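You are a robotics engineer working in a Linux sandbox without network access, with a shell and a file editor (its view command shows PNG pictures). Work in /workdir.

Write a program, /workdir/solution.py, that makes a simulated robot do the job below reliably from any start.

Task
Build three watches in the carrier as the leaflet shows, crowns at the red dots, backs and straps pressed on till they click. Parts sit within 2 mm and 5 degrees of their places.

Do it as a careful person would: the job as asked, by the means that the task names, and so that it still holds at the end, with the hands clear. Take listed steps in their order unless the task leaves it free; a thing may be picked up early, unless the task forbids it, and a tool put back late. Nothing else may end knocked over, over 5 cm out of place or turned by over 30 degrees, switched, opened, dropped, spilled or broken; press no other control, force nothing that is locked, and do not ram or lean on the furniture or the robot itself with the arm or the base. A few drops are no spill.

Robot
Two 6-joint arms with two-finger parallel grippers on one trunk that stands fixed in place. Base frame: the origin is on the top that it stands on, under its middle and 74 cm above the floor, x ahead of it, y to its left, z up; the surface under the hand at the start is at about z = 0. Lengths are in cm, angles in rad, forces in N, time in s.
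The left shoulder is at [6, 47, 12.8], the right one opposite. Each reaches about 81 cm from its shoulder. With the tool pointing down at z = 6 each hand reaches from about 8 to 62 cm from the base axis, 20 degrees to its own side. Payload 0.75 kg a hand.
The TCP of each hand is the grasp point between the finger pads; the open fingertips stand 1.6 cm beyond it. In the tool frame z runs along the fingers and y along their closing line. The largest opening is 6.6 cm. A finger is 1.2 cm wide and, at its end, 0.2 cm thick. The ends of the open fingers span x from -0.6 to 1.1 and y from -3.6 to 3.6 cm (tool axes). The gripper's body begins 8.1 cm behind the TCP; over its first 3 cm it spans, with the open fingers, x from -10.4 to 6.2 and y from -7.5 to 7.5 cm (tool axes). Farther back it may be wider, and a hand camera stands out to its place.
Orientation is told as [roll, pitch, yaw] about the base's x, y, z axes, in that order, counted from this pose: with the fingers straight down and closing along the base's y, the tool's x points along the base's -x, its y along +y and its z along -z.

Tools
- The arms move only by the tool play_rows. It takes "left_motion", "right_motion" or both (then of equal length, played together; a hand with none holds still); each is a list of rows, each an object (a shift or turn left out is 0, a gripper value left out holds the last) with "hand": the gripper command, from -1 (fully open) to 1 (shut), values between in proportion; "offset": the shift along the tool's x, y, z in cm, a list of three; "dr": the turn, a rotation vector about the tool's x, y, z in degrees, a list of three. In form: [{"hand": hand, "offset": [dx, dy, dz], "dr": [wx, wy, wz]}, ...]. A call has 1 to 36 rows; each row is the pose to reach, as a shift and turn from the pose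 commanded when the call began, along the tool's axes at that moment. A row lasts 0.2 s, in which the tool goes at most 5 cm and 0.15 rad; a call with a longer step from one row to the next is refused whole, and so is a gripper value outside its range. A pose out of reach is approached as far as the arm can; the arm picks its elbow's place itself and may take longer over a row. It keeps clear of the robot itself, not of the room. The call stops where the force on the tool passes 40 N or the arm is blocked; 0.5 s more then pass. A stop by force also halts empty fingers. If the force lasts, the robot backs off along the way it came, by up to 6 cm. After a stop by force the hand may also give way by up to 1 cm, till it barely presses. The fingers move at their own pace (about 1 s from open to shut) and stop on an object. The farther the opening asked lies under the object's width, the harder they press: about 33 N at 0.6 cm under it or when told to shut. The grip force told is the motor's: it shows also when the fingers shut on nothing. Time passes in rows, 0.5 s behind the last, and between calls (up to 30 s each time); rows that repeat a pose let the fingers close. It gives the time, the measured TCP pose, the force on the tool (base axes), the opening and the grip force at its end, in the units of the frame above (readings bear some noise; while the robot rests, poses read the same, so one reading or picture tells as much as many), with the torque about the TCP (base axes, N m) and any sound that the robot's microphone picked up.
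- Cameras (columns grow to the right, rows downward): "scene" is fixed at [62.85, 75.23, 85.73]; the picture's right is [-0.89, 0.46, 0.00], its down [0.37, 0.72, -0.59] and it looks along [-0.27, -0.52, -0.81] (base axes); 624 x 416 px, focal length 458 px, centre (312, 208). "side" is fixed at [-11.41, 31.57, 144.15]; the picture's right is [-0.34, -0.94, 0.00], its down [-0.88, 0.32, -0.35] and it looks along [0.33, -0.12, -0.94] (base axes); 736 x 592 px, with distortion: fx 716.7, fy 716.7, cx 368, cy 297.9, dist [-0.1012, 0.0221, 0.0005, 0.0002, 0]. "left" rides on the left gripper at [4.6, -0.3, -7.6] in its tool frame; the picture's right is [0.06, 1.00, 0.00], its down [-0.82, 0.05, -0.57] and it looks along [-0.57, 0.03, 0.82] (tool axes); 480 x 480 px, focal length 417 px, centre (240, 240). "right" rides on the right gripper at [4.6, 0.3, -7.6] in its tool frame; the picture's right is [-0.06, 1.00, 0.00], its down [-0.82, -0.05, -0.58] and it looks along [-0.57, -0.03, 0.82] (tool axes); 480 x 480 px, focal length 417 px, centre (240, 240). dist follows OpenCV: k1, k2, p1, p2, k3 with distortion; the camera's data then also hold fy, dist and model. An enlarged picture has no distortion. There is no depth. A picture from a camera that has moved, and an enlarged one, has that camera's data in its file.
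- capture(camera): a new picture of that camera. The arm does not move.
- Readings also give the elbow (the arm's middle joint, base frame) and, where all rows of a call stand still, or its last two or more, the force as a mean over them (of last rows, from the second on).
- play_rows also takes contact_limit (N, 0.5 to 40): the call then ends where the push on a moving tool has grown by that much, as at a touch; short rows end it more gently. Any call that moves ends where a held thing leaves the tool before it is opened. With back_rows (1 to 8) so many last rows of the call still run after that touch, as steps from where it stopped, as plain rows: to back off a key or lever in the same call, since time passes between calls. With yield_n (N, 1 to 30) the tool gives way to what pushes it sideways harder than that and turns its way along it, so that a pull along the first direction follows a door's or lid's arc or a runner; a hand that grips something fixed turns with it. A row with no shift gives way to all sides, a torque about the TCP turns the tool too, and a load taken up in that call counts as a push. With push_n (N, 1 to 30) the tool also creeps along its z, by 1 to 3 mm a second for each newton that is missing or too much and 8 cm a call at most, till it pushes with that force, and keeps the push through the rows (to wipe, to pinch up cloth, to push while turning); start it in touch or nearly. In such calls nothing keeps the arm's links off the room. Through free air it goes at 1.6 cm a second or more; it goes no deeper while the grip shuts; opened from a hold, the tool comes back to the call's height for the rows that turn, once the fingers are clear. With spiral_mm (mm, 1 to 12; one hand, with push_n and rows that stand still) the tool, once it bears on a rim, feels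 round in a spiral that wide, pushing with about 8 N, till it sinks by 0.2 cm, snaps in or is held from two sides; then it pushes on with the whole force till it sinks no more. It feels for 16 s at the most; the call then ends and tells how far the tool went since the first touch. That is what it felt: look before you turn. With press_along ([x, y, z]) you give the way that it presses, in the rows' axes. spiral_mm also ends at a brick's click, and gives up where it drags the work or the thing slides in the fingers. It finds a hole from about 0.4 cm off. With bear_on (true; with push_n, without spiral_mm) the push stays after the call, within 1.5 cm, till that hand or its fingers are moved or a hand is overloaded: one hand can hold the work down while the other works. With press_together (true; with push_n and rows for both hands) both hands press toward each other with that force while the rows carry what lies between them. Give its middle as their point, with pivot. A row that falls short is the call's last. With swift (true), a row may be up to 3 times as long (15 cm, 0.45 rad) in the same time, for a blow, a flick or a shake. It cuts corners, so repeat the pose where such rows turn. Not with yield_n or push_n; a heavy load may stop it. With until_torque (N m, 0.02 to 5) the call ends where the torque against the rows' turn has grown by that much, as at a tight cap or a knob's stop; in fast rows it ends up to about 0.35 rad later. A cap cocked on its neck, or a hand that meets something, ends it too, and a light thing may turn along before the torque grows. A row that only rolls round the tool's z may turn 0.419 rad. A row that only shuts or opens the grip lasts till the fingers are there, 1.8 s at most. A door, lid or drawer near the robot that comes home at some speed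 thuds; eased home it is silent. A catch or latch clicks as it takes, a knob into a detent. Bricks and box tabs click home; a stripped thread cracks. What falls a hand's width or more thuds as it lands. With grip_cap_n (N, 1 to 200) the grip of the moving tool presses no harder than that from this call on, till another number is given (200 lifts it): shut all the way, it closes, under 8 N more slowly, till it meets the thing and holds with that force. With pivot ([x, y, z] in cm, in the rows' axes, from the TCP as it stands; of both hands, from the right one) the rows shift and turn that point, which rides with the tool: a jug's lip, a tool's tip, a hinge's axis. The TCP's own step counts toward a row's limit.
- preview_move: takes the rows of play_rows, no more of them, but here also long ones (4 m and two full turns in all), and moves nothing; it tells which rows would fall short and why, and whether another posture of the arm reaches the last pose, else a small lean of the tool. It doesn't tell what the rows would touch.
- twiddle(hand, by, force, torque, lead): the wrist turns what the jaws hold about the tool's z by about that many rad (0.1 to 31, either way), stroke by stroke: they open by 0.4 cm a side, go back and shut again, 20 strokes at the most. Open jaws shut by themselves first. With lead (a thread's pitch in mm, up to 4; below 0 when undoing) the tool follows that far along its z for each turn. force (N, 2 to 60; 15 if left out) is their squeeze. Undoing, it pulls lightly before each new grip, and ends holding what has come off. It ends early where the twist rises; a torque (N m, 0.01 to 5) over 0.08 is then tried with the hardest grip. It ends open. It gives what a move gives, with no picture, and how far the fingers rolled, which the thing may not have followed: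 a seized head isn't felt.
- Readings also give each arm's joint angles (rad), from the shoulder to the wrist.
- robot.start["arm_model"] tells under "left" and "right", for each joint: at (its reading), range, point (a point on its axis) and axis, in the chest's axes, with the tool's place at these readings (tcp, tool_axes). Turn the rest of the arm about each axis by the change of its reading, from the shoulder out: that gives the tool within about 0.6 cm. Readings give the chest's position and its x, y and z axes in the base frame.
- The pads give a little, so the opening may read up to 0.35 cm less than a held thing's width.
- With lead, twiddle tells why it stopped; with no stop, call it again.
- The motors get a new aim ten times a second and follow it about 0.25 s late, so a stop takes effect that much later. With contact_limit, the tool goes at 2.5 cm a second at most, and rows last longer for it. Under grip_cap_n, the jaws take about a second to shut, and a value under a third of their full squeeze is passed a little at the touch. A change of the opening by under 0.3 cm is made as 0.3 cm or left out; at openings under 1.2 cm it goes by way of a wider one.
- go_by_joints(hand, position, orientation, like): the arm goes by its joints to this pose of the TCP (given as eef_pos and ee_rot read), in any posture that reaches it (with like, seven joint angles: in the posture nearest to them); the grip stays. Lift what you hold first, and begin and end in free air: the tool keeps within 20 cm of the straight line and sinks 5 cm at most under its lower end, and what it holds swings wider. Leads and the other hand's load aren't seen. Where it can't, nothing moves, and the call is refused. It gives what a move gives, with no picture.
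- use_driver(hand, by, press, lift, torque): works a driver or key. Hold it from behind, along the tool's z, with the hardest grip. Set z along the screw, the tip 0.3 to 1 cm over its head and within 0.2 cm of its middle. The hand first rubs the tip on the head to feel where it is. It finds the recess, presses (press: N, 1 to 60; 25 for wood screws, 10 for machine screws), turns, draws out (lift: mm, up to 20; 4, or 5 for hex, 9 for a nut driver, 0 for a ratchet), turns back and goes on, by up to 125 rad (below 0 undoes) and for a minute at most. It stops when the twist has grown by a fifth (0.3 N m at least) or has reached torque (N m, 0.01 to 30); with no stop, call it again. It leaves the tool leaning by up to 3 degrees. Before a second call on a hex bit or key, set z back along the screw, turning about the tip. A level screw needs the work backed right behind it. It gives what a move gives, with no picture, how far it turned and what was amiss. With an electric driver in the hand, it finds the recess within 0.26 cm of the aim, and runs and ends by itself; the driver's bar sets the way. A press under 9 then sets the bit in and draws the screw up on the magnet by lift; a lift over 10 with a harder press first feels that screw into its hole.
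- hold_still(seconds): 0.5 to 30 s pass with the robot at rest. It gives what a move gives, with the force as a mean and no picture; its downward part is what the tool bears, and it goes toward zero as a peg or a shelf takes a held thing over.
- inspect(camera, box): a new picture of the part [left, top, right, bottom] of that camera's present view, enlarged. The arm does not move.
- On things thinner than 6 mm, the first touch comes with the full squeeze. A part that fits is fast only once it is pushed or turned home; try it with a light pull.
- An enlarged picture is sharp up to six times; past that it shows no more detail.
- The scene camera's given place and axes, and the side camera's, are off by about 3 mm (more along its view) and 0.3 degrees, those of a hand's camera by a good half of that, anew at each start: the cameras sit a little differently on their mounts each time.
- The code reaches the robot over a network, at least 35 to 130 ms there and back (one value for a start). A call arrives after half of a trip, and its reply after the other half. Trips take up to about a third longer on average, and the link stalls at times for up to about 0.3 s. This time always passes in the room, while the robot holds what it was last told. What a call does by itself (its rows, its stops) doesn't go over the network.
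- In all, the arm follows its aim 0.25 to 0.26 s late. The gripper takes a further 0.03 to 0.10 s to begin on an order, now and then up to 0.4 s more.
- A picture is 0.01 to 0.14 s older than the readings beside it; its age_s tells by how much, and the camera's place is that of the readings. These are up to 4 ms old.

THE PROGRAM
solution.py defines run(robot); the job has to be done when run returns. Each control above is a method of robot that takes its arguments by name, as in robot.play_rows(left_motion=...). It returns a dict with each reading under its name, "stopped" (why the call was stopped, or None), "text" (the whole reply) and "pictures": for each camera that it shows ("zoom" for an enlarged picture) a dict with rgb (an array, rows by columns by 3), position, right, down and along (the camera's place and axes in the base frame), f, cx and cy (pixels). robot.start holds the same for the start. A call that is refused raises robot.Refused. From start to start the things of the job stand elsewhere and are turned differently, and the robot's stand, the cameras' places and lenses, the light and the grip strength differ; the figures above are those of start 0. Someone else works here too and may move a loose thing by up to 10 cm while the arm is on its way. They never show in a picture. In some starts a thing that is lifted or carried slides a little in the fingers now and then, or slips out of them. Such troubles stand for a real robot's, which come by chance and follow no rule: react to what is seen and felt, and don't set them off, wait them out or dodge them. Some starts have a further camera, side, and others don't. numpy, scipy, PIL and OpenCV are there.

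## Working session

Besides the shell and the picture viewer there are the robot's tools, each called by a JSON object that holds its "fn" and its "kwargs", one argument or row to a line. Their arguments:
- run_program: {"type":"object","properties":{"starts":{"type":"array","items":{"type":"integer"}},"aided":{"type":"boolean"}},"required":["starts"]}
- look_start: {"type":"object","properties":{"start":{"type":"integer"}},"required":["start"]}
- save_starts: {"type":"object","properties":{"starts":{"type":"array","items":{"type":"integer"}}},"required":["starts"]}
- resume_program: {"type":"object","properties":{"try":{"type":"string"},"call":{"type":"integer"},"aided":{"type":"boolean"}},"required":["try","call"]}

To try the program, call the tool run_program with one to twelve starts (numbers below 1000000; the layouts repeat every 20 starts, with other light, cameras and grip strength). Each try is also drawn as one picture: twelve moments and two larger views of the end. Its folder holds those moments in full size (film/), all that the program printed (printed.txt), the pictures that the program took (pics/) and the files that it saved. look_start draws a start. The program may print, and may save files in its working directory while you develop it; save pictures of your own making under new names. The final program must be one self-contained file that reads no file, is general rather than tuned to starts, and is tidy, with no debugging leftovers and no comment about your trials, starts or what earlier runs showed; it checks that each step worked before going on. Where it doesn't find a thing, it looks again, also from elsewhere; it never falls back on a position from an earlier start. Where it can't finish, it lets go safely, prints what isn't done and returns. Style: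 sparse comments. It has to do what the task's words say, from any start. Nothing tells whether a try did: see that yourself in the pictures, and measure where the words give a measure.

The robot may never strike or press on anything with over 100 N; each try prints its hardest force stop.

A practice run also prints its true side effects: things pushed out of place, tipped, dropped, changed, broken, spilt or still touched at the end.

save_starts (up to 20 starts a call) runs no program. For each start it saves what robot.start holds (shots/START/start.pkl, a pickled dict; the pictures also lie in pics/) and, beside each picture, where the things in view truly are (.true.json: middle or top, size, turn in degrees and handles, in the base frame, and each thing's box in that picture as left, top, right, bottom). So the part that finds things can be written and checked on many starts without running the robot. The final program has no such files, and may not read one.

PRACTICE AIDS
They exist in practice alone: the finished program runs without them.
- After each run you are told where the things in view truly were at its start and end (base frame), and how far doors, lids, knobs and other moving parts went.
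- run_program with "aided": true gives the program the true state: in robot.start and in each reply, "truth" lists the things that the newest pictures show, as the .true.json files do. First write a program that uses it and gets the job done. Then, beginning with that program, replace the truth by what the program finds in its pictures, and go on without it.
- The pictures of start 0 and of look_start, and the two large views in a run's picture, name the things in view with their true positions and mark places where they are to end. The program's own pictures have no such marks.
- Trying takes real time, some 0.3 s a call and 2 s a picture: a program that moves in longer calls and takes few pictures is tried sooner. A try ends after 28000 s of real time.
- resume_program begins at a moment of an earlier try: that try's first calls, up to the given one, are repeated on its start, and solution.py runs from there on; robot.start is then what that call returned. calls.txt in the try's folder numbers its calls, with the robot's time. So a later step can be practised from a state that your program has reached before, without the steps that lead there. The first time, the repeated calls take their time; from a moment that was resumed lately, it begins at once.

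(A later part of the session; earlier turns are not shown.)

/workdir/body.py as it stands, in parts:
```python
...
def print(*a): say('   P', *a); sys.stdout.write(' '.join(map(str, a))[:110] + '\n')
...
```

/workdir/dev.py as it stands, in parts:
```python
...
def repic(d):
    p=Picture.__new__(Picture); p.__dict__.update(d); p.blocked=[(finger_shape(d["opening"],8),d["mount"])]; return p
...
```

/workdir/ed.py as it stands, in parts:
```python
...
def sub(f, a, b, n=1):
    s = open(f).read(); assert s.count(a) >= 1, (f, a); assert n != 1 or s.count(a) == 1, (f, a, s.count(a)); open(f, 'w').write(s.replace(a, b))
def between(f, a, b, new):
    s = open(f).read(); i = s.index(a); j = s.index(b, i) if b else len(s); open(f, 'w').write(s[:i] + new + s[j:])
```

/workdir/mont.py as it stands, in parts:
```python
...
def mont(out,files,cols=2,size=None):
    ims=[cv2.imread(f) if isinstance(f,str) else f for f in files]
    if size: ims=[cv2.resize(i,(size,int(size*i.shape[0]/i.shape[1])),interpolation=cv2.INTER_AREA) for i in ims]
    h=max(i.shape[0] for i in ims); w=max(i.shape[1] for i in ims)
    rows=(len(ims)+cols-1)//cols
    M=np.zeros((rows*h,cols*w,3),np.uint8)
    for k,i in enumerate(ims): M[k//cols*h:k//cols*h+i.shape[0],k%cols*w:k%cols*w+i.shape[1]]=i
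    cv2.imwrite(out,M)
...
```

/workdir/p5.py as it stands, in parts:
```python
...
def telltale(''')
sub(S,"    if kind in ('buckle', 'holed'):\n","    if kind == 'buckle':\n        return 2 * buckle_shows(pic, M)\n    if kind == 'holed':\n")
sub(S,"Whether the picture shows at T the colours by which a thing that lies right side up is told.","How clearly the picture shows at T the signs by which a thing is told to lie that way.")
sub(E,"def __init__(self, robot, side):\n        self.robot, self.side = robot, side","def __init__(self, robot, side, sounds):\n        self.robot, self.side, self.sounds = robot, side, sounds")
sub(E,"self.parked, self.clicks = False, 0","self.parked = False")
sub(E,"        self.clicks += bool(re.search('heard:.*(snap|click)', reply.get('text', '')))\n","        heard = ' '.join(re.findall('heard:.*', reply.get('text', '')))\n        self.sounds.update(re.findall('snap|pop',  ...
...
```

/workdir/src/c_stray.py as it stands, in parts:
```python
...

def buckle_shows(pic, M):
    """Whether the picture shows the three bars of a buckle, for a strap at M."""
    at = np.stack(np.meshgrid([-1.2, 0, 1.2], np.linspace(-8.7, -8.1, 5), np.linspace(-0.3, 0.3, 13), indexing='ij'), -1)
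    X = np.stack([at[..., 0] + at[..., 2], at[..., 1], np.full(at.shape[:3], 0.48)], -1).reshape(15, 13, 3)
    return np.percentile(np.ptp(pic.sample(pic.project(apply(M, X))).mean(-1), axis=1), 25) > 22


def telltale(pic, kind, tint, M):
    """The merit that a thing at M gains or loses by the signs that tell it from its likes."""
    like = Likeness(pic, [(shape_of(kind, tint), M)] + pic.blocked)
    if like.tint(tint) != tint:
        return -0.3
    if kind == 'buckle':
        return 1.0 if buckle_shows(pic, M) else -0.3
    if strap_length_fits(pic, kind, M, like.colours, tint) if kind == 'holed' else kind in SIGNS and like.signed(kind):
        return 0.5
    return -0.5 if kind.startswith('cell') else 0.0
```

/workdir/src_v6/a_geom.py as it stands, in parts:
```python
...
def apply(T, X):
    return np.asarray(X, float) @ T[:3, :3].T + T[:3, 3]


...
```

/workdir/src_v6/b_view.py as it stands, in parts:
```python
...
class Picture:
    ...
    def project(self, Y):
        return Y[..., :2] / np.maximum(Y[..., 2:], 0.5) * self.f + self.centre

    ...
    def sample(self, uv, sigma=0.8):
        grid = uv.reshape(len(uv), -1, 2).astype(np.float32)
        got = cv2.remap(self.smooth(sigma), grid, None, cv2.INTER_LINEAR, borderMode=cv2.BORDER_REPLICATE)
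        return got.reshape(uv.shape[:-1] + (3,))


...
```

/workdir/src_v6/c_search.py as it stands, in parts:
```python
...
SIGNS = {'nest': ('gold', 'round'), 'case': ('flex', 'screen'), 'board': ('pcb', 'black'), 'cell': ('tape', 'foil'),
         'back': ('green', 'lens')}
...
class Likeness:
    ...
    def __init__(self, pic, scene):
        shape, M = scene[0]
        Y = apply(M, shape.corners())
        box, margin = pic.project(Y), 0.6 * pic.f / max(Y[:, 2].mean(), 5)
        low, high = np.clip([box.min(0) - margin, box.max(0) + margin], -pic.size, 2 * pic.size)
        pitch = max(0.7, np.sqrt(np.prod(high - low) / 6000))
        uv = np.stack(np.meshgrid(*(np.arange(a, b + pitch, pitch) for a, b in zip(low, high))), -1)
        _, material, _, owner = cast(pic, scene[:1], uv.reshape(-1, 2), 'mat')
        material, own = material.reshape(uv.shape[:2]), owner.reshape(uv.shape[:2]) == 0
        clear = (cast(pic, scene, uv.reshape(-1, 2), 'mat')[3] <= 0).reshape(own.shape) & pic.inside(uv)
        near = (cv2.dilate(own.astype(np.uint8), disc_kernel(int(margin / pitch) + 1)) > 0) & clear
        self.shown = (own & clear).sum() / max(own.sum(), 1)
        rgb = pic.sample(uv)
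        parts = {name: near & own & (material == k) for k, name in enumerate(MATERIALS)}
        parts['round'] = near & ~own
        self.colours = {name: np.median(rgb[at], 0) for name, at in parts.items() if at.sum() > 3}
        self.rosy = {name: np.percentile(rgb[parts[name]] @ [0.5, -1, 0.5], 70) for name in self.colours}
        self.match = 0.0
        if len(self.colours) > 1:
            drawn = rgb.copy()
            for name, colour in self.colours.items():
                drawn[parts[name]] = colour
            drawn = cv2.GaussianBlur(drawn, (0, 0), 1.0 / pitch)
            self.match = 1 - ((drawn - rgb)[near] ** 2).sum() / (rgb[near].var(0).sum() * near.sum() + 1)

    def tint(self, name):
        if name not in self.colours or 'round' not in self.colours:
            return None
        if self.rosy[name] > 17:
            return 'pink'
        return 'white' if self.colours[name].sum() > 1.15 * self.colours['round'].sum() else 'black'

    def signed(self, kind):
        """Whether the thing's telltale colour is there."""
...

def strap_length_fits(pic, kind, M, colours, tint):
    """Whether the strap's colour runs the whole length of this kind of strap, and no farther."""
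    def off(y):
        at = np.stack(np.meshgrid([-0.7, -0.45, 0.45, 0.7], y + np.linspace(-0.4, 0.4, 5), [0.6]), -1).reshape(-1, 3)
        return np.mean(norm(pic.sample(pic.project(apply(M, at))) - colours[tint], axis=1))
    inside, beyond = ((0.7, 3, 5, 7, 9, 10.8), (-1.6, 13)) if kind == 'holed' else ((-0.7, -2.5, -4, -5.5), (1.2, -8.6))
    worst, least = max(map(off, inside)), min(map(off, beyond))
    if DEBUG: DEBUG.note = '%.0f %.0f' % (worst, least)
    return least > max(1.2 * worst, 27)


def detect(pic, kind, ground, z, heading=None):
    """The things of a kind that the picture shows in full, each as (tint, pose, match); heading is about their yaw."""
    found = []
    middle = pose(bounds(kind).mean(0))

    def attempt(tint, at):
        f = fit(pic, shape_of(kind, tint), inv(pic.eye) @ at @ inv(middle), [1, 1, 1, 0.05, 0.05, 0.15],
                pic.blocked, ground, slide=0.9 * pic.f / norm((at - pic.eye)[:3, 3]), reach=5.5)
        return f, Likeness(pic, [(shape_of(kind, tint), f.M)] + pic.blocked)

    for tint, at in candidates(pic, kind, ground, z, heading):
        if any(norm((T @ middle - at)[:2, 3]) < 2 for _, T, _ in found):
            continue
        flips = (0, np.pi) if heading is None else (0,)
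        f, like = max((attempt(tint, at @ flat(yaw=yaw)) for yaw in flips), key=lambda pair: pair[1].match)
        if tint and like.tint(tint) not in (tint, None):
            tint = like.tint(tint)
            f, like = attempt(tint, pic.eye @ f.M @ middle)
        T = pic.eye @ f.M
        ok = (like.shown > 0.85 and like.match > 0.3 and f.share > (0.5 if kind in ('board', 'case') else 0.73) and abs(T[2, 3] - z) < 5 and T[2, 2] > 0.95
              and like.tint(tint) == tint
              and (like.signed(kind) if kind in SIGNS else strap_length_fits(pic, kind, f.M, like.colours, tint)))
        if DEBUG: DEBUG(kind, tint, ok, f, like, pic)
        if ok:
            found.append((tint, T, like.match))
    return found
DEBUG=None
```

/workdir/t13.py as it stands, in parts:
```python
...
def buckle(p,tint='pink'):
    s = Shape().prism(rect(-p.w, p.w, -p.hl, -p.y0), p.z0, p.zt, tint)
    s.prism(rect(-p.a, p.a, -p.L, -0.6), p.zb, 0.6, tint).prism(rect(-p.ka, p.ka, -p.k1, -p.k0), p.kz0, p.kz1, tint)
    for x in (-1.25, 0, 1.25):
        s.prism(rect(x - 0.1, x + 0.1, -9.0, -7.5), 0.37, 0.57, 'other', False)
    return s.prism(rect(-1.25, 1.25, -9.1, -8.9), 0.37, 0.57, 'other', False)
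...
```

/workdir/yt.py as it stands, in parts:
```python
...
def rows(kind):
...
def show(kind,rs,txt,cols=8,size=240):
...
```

View /workdir/v/a.png

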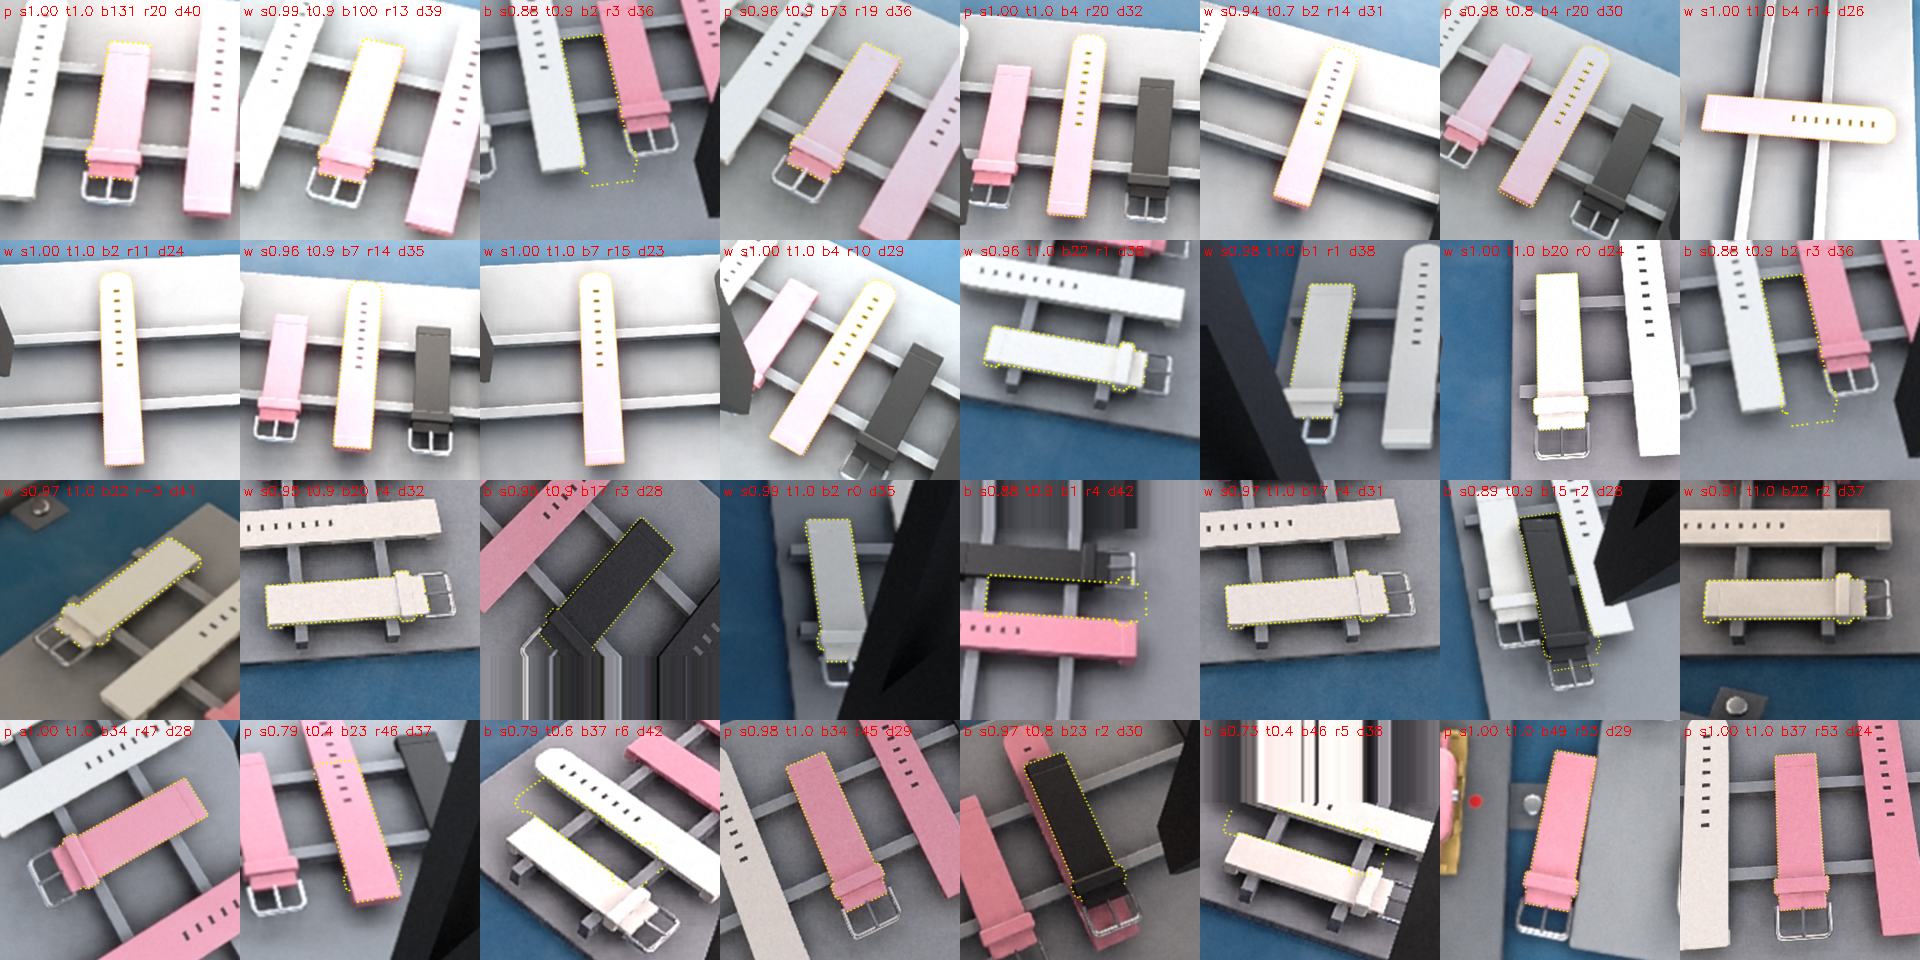

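```bash
cd /workdir && python - <<'E'
from yt import *
B,H=rows('buckle'),rows('holed')
def tint(r): return 'pink' if r['rosy'][2]>9 else r['seen']
def lf(r):
    return r['note'] and float(r['note'].split()[1])>max(1.2*float(r['note'].split()[0]),27)
def rep(name,rs,rule):
    ok=[r for r in rs if rule(r)]
    good=[r for r in ok if r['true']==tint(r)]; bad=[r for r in ok if r['true']!=tint(r)]
    print(name,'good',len(good),Counter(r['true'] for r in good),'near',sum(r['dist']<28 for r in good),'bad',len(bad)); return bad
rep('old b',B,lambda r:r['acc'])
for s in (.73,.8,.85):
    for b in (10,14): bad=rep('b %.2f %d'%(s,b),B,lambda r:r['share']>s and r['bars']>b and r['match']>.2)
bad=rep('b tr',B,lambda r:r['share']>.8 and r['bars']>12 and r['tr']>.7 and r['match']>.2)
rep('old h',H,lambda r:r['acc'])
for s in (.73,.8,.85,.9): bad2=rep('h %.2f'%s,H,lambda r:r['share']>s and r['match']>.2)
bad2=rep('h tr',H,lambda r:r['share']>.8 and r['tr']>.6 and r['match']>.2)
bad=rep('b',B,lambda r:r['share']>.85 and r['bars']>12 and r['match']>.2);bad2=rep('h',H,lambda r:r['share']>.85 and r['match']>.2)
t=lambda r:'%s s%.2f t%.1f b%.0f r%.0f d%.0f'%(r['tint'][0],r['share'],r['tr'],r['bars'],r['rosy'][2],r['dist'])
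mont('v/a.png',show('buckle',sorted(bad,key=lambda r:r['share'])[:16],t)+show('holed',sorted(bad2,key=lambda r:r['share'])[:16],t),8)
E
```

```text
old b good 326 Counter({'white': 159, 'pink': 94, 'black': 73}) near 78 bad 67
b 0.73 10 good 328 Counter({'white': 154, 'pink': 103, 'black': 71}) near 77 bad 114
b 0.73 14 good 324 Counter({'white': 152, 'pink': 102, 'black': 70}) near 77 bad 61
b 0.80 10 good 322 Counter({'white': 151, 'pink': 102, 'black': 69}) near 77 bad 83
b 0.80 14 good 319 Counter({'white': 150, 'pink': 101, 'black': 68}) near 77 bad 48
b 0.85 10 good 314 Counter({'white': 149, 'pink': 98, 'black': 67}) near 77 bad 51
b 0.85 14 good 312 Counter({'white': 148, 'pink': 98, 'black': 66}) near 77 bad 40
b tr good 315 Counter({'white': 149, 'pink': 100, 'black': 66}) near 77 bad 48
old h good 528 Counter({'white': 244, 'pink': 187, 'black': 97}) near 245 bad 40
h 0.73 good 564 Counter({'white': 258, 'pink': 201, 'black': 105}) near 268 bad 99
h 0.80 good 532 Counter({'white': 252, 'pink': 180, 'black': 100}) near 255 bad 35
h 0.85 good 510 Counter({'white': 245, 'pink': 166, 'black': 99}) near 247 bad 31
h 0.90 good 501 Counter({'white': 241, 'pink': 163, 'black': 97}) near 246 bad 29
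h tr good 508 Counter({'white': 239, 'pink': 170, 'black': 99}) near 244 bad 28
b good 313 Counter({'white': 148, 'pink': 98, 'black': 67}) near 77 bad 46
h good 510 Counter({'white': 245, 'pink': 166, 'black': 99}) near 247 bad 31
```

View /workdir/v/a.png

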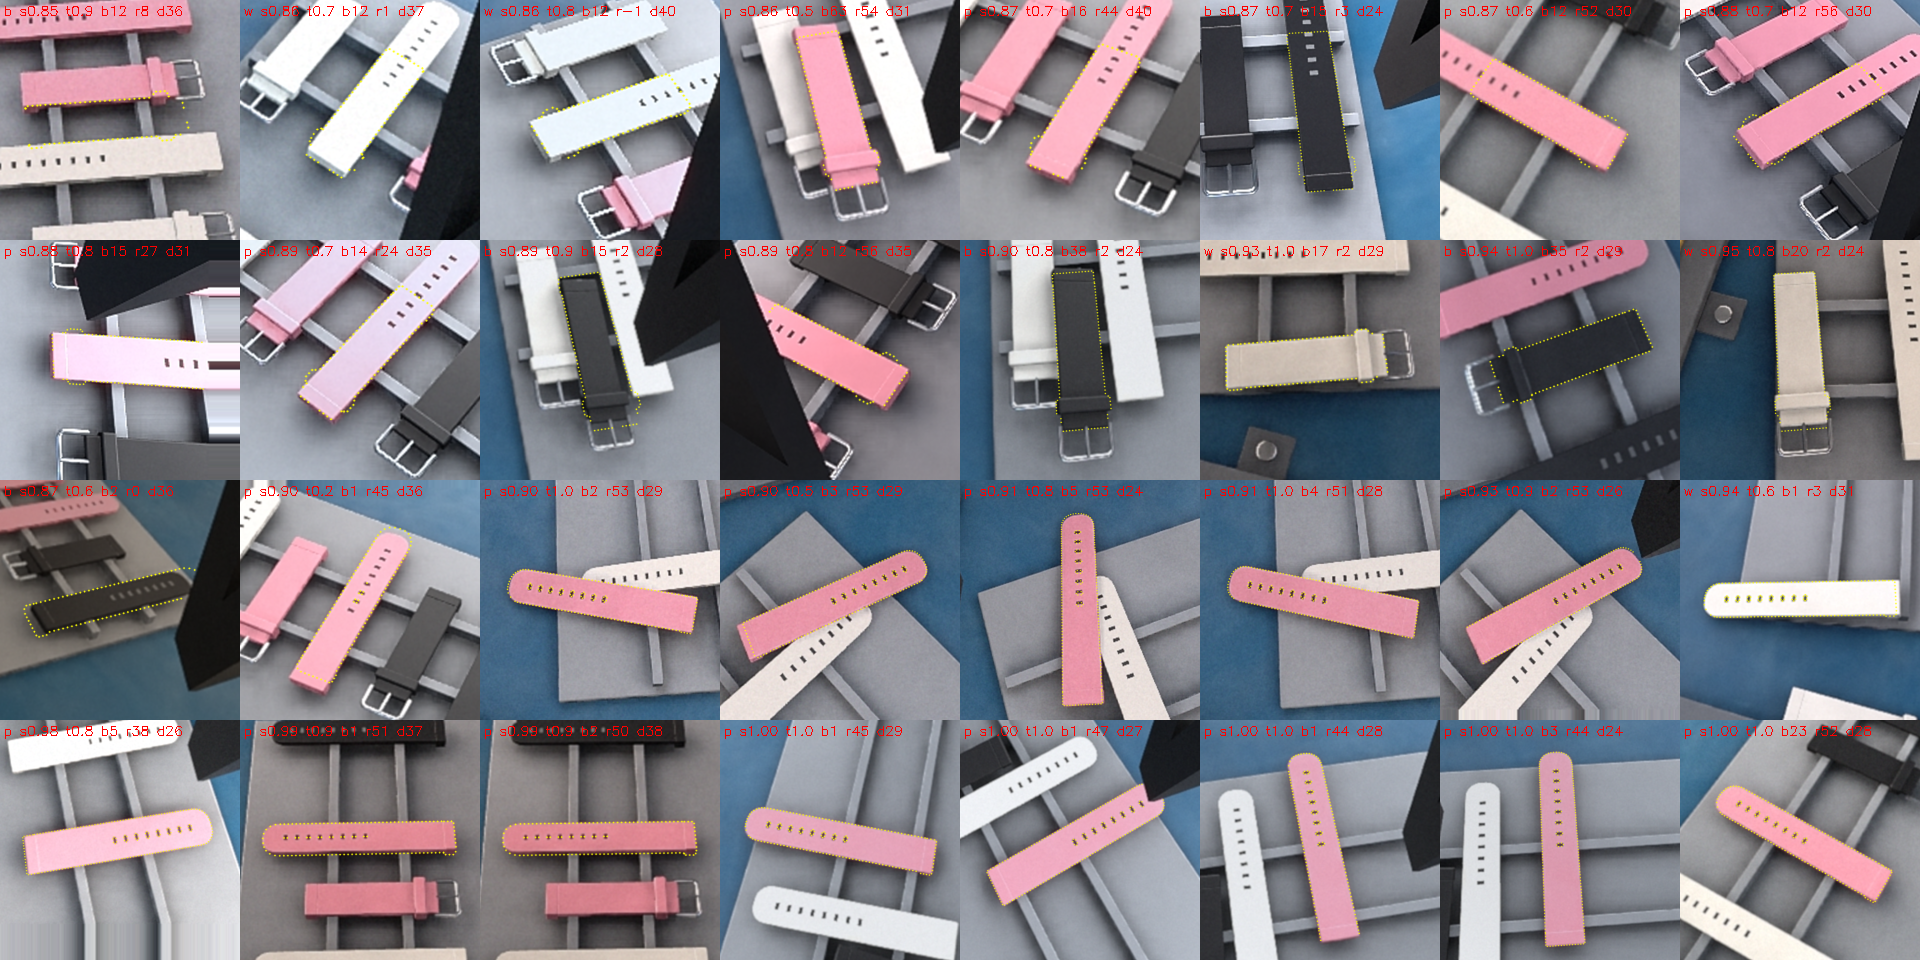

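```bash
cd /workdir && python - <<'E'
from yt import *
B,H=rows('buckle'),rows('holed')
def ridge(pic,M,pc):
    at = np.stack(np.meshgrid([-1.2, 0, 1.2], np.linspace(-8.7, -8.1, 5), np.linspace(-0.4, 0.4, 13), indexing='ij'), -1)
    X = np.stack([at[..., 0] + at[..., 2], at[..., 1], np.full(at.shape[:3], 0.48)], -1).reshape(15, 13, 3)
    v=pic.sample(pic.project(apply(M, X))).mean(-1); e=v[:,[0,-1]]
    return np.percentile(np.maximum(v.max(1)-e.max(1),e.min(1)-v.min(1)),pc)
for r in B:
    if r['share']>.73: p=repic(r['e']['pic']); r['r25'],r['r40']=ridge(p,r['M'],[25,40])
def tint(r): return 'pink' if r['rosy'][2]>9 else r['seen']
def rep(name,rs,rule):
    ok=[r for r in rs if rule(r)]
    good=[r for r in ok if r['true']==tint(r)]; bad=[r for r in ok if r['true']!=tint(r)]
    print(name,'good',len(good),'near',sum(r['dist']<28 for r in good),'bad',len(bad),sum(r['share']<.9 for r in bad)); return bad
for k in ('r25','r40'):
  for s in (.73,.8):
    for b in (6,9,12,16): bad=rep('%s %.2f %d'%(k,s,b),B,lambda r:r['share']>s and r[k]>b and r['match']>.2)
bad=rep('',B,lambda r:r['share']>.78 and r['r40']>12 and r['match']>.2)
t=lambda r:'%s s%.2f b%.0f/%.0f d%.0f'%(r['tint'][0],r['share'],r['r25'],r['r40'],r['dist'])
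miss=[r for r in B if r['true'] and r['share']>.9 and r['r40']<=12]
mont('v/a.png',show('buckle',sorted(bad,key=lambda r:r['share'])[:8],t)+show('buckle',miss[:8],t),8); print(len(miss))
E
```

```text
r25 0.73 6 good 274 near 54 bad 22 2
r25 0.73 9 good 240 near 40 bad 19 2
r25 0.73 12 good 217 near 32 bad 14 2
r25 0.73 16 good 182 near 20 bad 13 2
r25 0.80 6 good 270 near 54 bad 22 2
r25 0.80 9 good 238 near 40 bad 19 2
r25 0.80 12 good 215 near 32 bad 14 2
r25 0.80 16 good 181 near 20 bad 13 2
r40 0.73 6 good 303 near 59 bad 62 30
r40 0.73 9 good 292 near 53 bad 48 17
r40 0.73 12 good 271 near 45 bad 38 9
r40 0.73 16 good 235 near 32 bad 29 3
r40 0.80 6 good 298 near 59 bad 37 5
r40 0.80 9 good 288 near 53 bad 35 4
r40 0.80 12 good 268 near 45 bad 32 3
r40 0.80 16 good 232 near 32 bad 28 2
 good 269 near 45 bad 32 3
56
```

View /workdir/v/a.png

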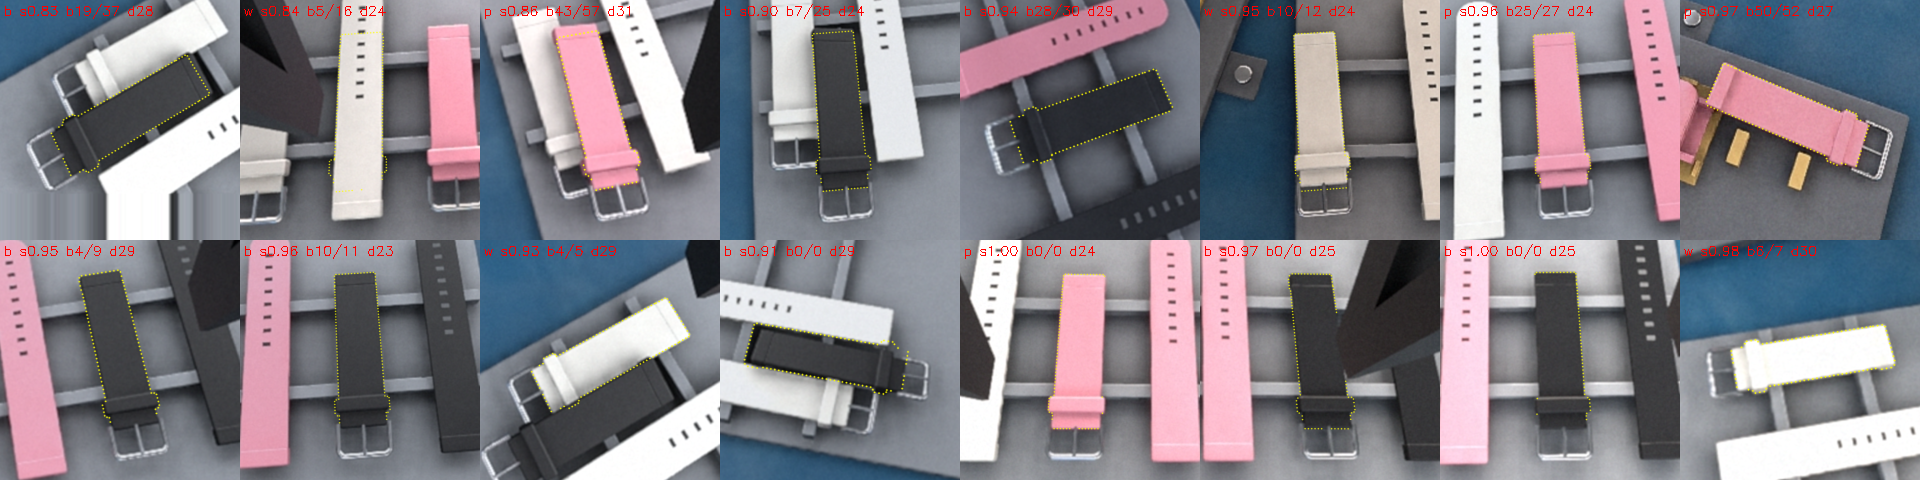

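```bash
cd /workdir && python - <<'E'
from yt import *
B,H=rows('buckle'),rows('holed')
def holes(pic,M,y0,y1):
    X=np.stack(np.meshgrid([-.6,0,.6],np.arange(y0,y1,.1),[.6],indexing='ij'),-1)[:,:,0]
    l,c,r=pic.sample(pic.project(apply(M,X))).mean(-1)
    return np.percentile(np.abs(c-(l+r)/2),90)
for r in B:
    if r['share']>.73: r['h']=holes(repic(r['e']['pic']),r['M'],-5.5,-.8)
for r in H:
    if r['share']>.73: r['h']=holes(repic(r['e']['pic']),r['M'],5.4,10.6)
q=lambda v:np.round(np.percentile(v,[0,2,5,10,25,50,75,90,95,98,100]),1)
print(q([r['h'] for r in B if r['share']>.92])); print(q([r['h'] for r in H if r['share']>.92]))
def tint(r): return 'pink' if r['rosy'][2]>9 else r['seen']
def rep(name,rs,rule):
    ok=[r for r in rs if rule(r)]
    good=[r for r in ok if r['true']==tint(r)]; bad=[r for r in ok if r['true']!=tint(r)]
    print(name,'good',len(good),'near',sum(r['dist']<28 for r in good),'bad',len(bad),sum(r['share']<.9 for r in bad)); return bad
for s in (.73,.8,.85):
    for b in (0,10,14): bad=rep('%.2f %d'%(s,b),B,lambda r:r['share']>s and r['bars']>b and r['h']<6 and r['match']>.2)
for s in (.73,.8,.85): rep('h %.2f'%s,H,lambda r:r['share']>s and r['h']>6 and r['match']>.2)
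bad=rep('',B,lambda r:r['share']>.8 and r['bars']>10 and r['h']<6 and r['match']>.2)
b2=rep('',H,lambda r:r['share']>.75 and r['h']>6 and r['match']>.2)
t=lambda r:'%s s%.2f b%.0f h%.0f d%.0f'%(r['tint'][0],r['share'],r['bars'],r['h'],r['dist'])
mont('v/a.png',show('buckle',sorted(bad,key=lambda r:r['share'])[:16],t)+show('holed',sorted(b2,key=lambda r:r['share'])[:8],t),8)
E
```

```text
[  0.5   0.6   0.7   0.8   1.1   1.5   2.2   2.8   3.3   4.2 102.6]
[ 20.5  32.9  40.9  48.6  67.2  91.6 112.4 133.  145.  157.3 174.8]
0.73 0 good 336 near 79 bad 53 18
0.73 10 good 320 near 76 bad 37 3
0.73 14 good 318 near 76 bad 37 3
0.80 0 good 325 near 78 bad 42 7
0.80 10 good 315 near 76 bad 37 3
0.80 14 good 313 near 76 bad 37 3
0.85 0 good 316 near 77 bad 38 3
0.85 10 good 308 near 76 bad 36 2
0.85 14 good 306 near 76 bad 36 2
h 0.73 good 563 near 268 bad 96 67
h 0.80 good 532 near 255 bad 35 6
h 0.85 good 510 near 247 bad 31 2
 good 315 near 76 bad 37 3
 good 554 near 262 bad 68 39
```

View /workdir/v/a.png

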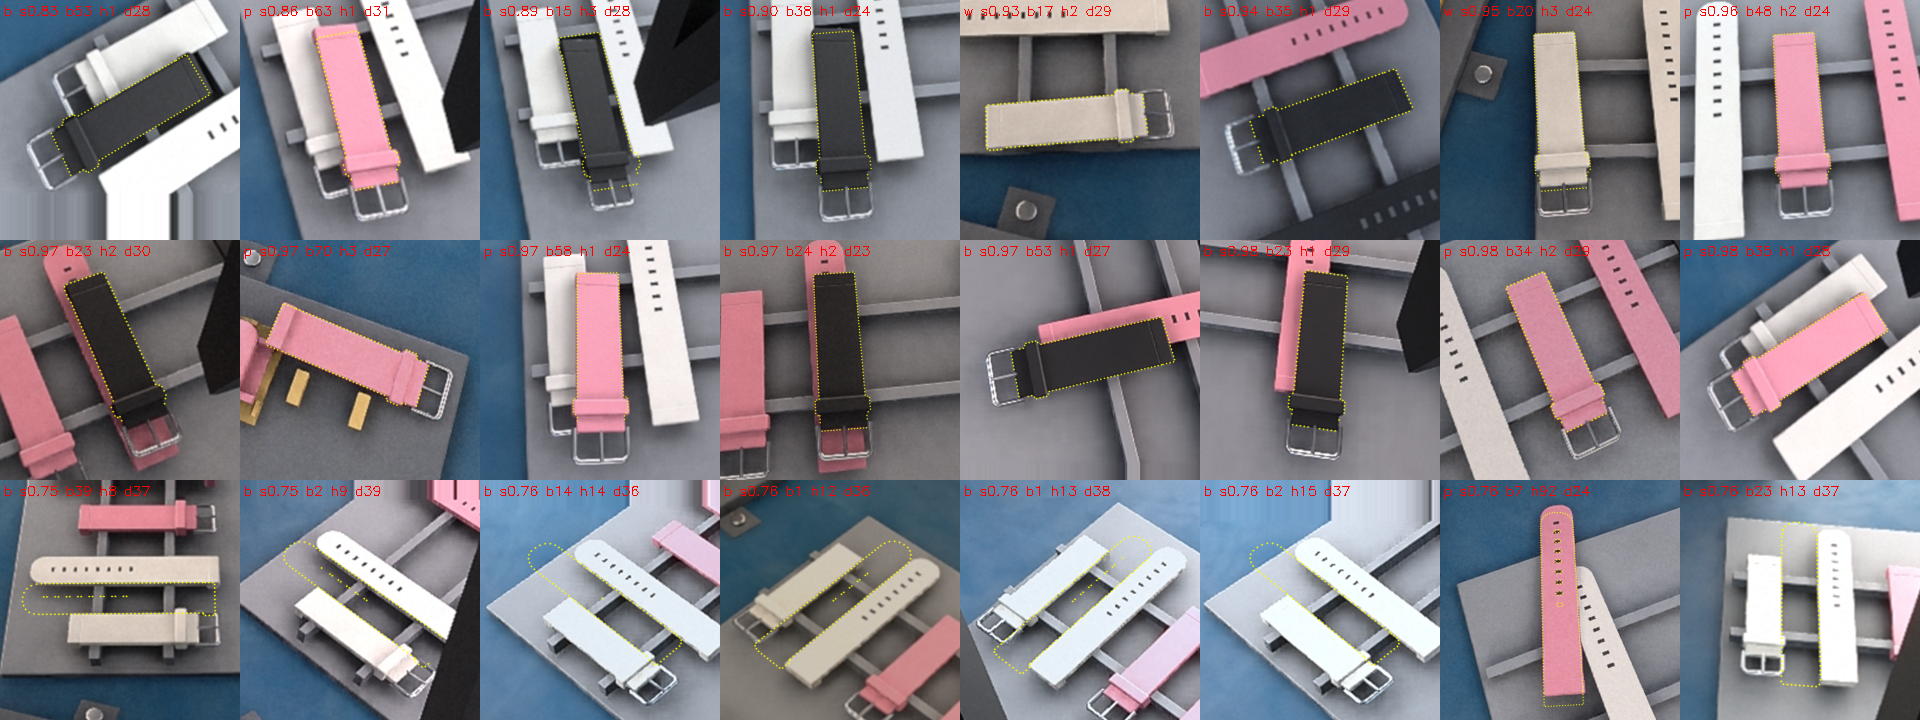

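```bash
cd /workdir && python - <<'E'
from ed import *
f='src/c_search.py'
between(f,"def strap_length_fits","def detect",'''def strap_shows(pic, kind, M):
    """Whether a strap at M has the row of holes, or else the plain band and the three bars of the buckle."""
    def light(xs, ys):
        return pic.sample(pic.project(apply(M, np.stack(np.meshgrid(xs, ys, [0.55], indexing='ij'), -1)[:, :, 0]))).mean(-1)

    left, middle, right = light([-0.6, 0, 0.6], np.arange(5.4, 10.6, 0.1) if kind == 'holed' else np.arange(-5.5, -0.8, 0.1))
    holes = np.percentile(np.abs(middle - (left + right) / 2), 90)
    if kind == 'holed':
        return holes > 20
    bars = [np.ptp(light(x + np.linspace(-0.3, 0.3, 13), np.linspace(-8.7, -8.1, 5)), axis=0) for x in (-1.2, 0, 1.2)]
    return holes < 7 and np.percentile(bars, 25) > 12


''')
between(f,"        ok = (like.shown > 0.85","        if DEBUG: DEBUG(kind, tint, ok","""        ok = (like.shown > 0.85 and like.match > 0.22 and f.share > (0.5 if kind in ('board', 'case') else 0.73)
              and abs(T[2, 3] - z) < 5 and T[2, 2] > 0.95 and like.tint(tint) == tint
              and (like.signed(kind) if kind in SIGNS else strap_shows(pic, kind, f.M)))
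""")
sub(f,"[0.5, -1, 0.5], 70)","[0.5, -1, 0.5], 90)")
sub(f,"self.rosy[name] > 17","self.rosy[name] > 9")
f='src/c_stray.py'
between(f,"def buckle_shows","def telltale","")
between(f,"    if kind == 'buckle':\n        return 1.0","        return 0.5","""    if kind in ('buckle', 'holed'):
        return 0.7 if strap_shows(pic, kind, M) else -0.3
    if kind in SIGNS and like.signed(kind):
""")
sub('ye.py',"ex={}","ex=dict(ro=like.rosy.get(tint,0))")
E
(OMP_NUM_THREADS=1 timeout 570 python ye.py case,back; for k in case back; do python ys.py $k; done)
```

```text
case 212 194.40593719482422
back 206 241.13792037963867
Counter({'hit': 212, 'false': 30, 'miss': 6})
Counter({'hit': 252, 'miss': 33, 'false': 18})
```

```bash
cd /workdir && python ys.py case 1 '*range(36)' | cut -c1-70 | paste - - ; cp v/a.png v/b.png; python ys.py back 1 '*range(0,51,2)' | cut -c1-70 | paste - -
```

```text
Counter({'hit': 212, 'false': 30, 'miss': 6})	0 false 044 62 19 black s1.00 n113 m0.90 v1.00 black  z0.4
1 false 044 62 21 black s0.94 n105 m0.88 v1.00 black  z0.7	2 false 044 65 19 black s0.84 n97 m0.78 v1.00 black  z0.5
3 false 044 65 24 black s0.96 n105 m0.84 v1.00 black  z0.7	4 false 044 65 29 black s0.95 n105 m0.84 v1.00 black  z0.6
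5 false 044 65 36 black s0.83 n87 m0.75 v1.00 black  z1.4	6 false 044 66 23 black s0.91 n104 m0.85 v1.00 black  z0.7
7 false 044 66 24 black s0.88 n102 m0.86 v1.00 black  z1.0	8 false 044 66 25 black s0.85 n94 m0.90 v1.00 black  z0.7
9 false 044 66 26 black s0.73 n76 m0.78 v1.00 black  z0.9	10 false 044 66 28 black s0.88 n99 m0.87 v1.00 black  z0.8
11 false 044 66 29 black s0.84 n95 m0.87 v1.00 black  z0.9	12 false 044 66 30 black s0.91 n100 m0.90 v1.00 black  z0.9
13 false 044 66 31 black s0.77 n80 m0.78 v1.00 black  z0.9	14 false 044 66 45 black s0.82 n81 m0.72 v1.00 black  z1.5
15 false 044 66 58 black s0.74 n74 m0.49 v1.00 black  z1.8	16 false 044 68 9 pink s0.98 n116 m0.79 v1.00 pink  z1.0
17 false 044 68 10 pink s0.93 n100 m0.74 v1.00 pink  z0.8	18 false 044 69 9 pink s0.94 n118 m0.75 v1.00 pink  z0.8
19 false 044 69 44 black s0.93 n109 m0.77 v1.00 black  z0.7	20 false 044 69 49 black s0.64 n69 m0.60 v1.00 black  z0.8
21 false 044 70 8 pink s0.89 n117 m0.75 v1.00 pink  z0.7	22 false 044 70 9 pink s0.84 n99 m0.73 v1.00 pink  z0.8
23 false 044 70 10 pink s0.93 n114 m0.76 v1.00 pink  z0.6	24 false 044 70 11 pink s0.74 n86 m0.68 v1.00 pink  z0.9
25 false 044 72 33 black s0.70 n72 m0.72 v1.00 black  z0.7	26 miss 045 87 34 white None
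27 miss 049 86 4 pink s0.31 n30 m0.13 v1.00 pink  z0.8	28 false 049 86 54 black s0.79 n78 m0.67 v1.00 black  z1.9
29 miss 049 86 62 pink None	30 miss 049 89 32 black None
31 false 050 106 53 black s0.75 n75 m0.69 v1.00 black  z1.9	32 miss 050 107 28 white None
33 false 050 107 28 black s0.79 n72 m0.72 v1.00 black  z1.1	34 miss 050 109 4 white None
35 false 050 109 7 pink s0.81 n104 m0.64 v1.00 pink  z0.8	
Counter({'hit': 252, 'miss': 33, 'false': 18})	0 miss 044 62 95 pink None
1 miss 044 62 98 pink None	2 miss 044 62 267 black None
3 miss 044 64 273 white None	4 miss 044 65 216 black None
5 false 044 65 216 white s1.00 n144 m0.80 v1.00 white  z0.9	6 miss 044 65 241 black None
7 miss 044 66 210 pink s0.24 n37 m-0.08 v0.93 pink  z1.8	8 miss 044 68 507 pink None
9 miss 044 68 510 pink None	10 miss 044 68 575 black s0.50 n31 m0.43 v1.00 black  z1.8
11 miss 044 68 575 white None	12 false 044 68 677 pink s0.92 n82 m0.76 v0.97 pink  z2.4
13 miss 044 68 678 black None	14 false 044 68 679 pink s0.88 n65 m0.75 v1.00 pink  z2.6
15 miss 044 69 254 black None	16 miss 044 69 255 white None
17 miss 044 70 412 white None	18 false 044 70 412 pink s0.87 n100 m0.79 v1.00 pink  z1.7
19 false 044 70 412 pink s0.87 n118 m0.72 v1.00 pink  z1.4	20 miss 044 70 413 white None
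21 false 044 70 413 pink s0.85 n148 m0.82 v1.00 pink  z1.6	22 miss 044 70 414 white None
23 false 044 70 414 pink s0.94 n198 m0.75 v1.00 pink  z1.9	24 false 044 70 435 white s0.99 n115 m0.89 v1.00 white  z1.9
25 false 044 72 319 pink s0.99 n156 m0.91 v1.00 pink  z1.8	26 miss 044 72 320 white None
27 false 044 72 320 pink s1.00 n173 m0.95 v1.00 pink  z1.9	28 false 044 72 321 pink s1.00 n170 m0.94 v1.00 pink  z1.9
29 false 044 72 322 pink s0.99 n177 m0.86 v1.00 pink  z1.7	30 miss 044 72 327 black s0.96 n51 m0.47 v1.00 black  z1.5
31 miss 045 80 164 black None	32 false 045 83 249 pink s0.93 n108 m0.82 v1.00 pink  z2.5
33 miss 049 84 60 black None	34 miss 049 89 36 pink None
35 false 050 101 270 pink s0.90 n92 m0.81 v1.00 pink  z2.2	36 miss 050 102 59 black None
37 miss 050 102 59 pink None	38 miss 050 102 59 white None
39 false 050 102 59 pink s0.89 n45 m0.69 v1.00 pink  z1.9	40 false 050 102 59 black s0.90 n44 m0.56 v1.00 black  z2.2
41 miss 050 102 60 pink s0.20 n32 m0.04 v0.89 pink  z1.8	42 miss 050 102 204 black None
43 miss 050 102 360 white None	44 miss 050 102 396 white None
45 false 050 103 233 pink s0.99 n166 m0.87 v1.00 pink  z1.9	46 miss 050 103 314 black None
47 miss 050 103 314 white None	48 miss 050 104 247 black None
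49 miss 050 108 196 black None	50 false 050 108 209 pink s0.88 n59 m0.78 v1.00 pink  z2.1
```

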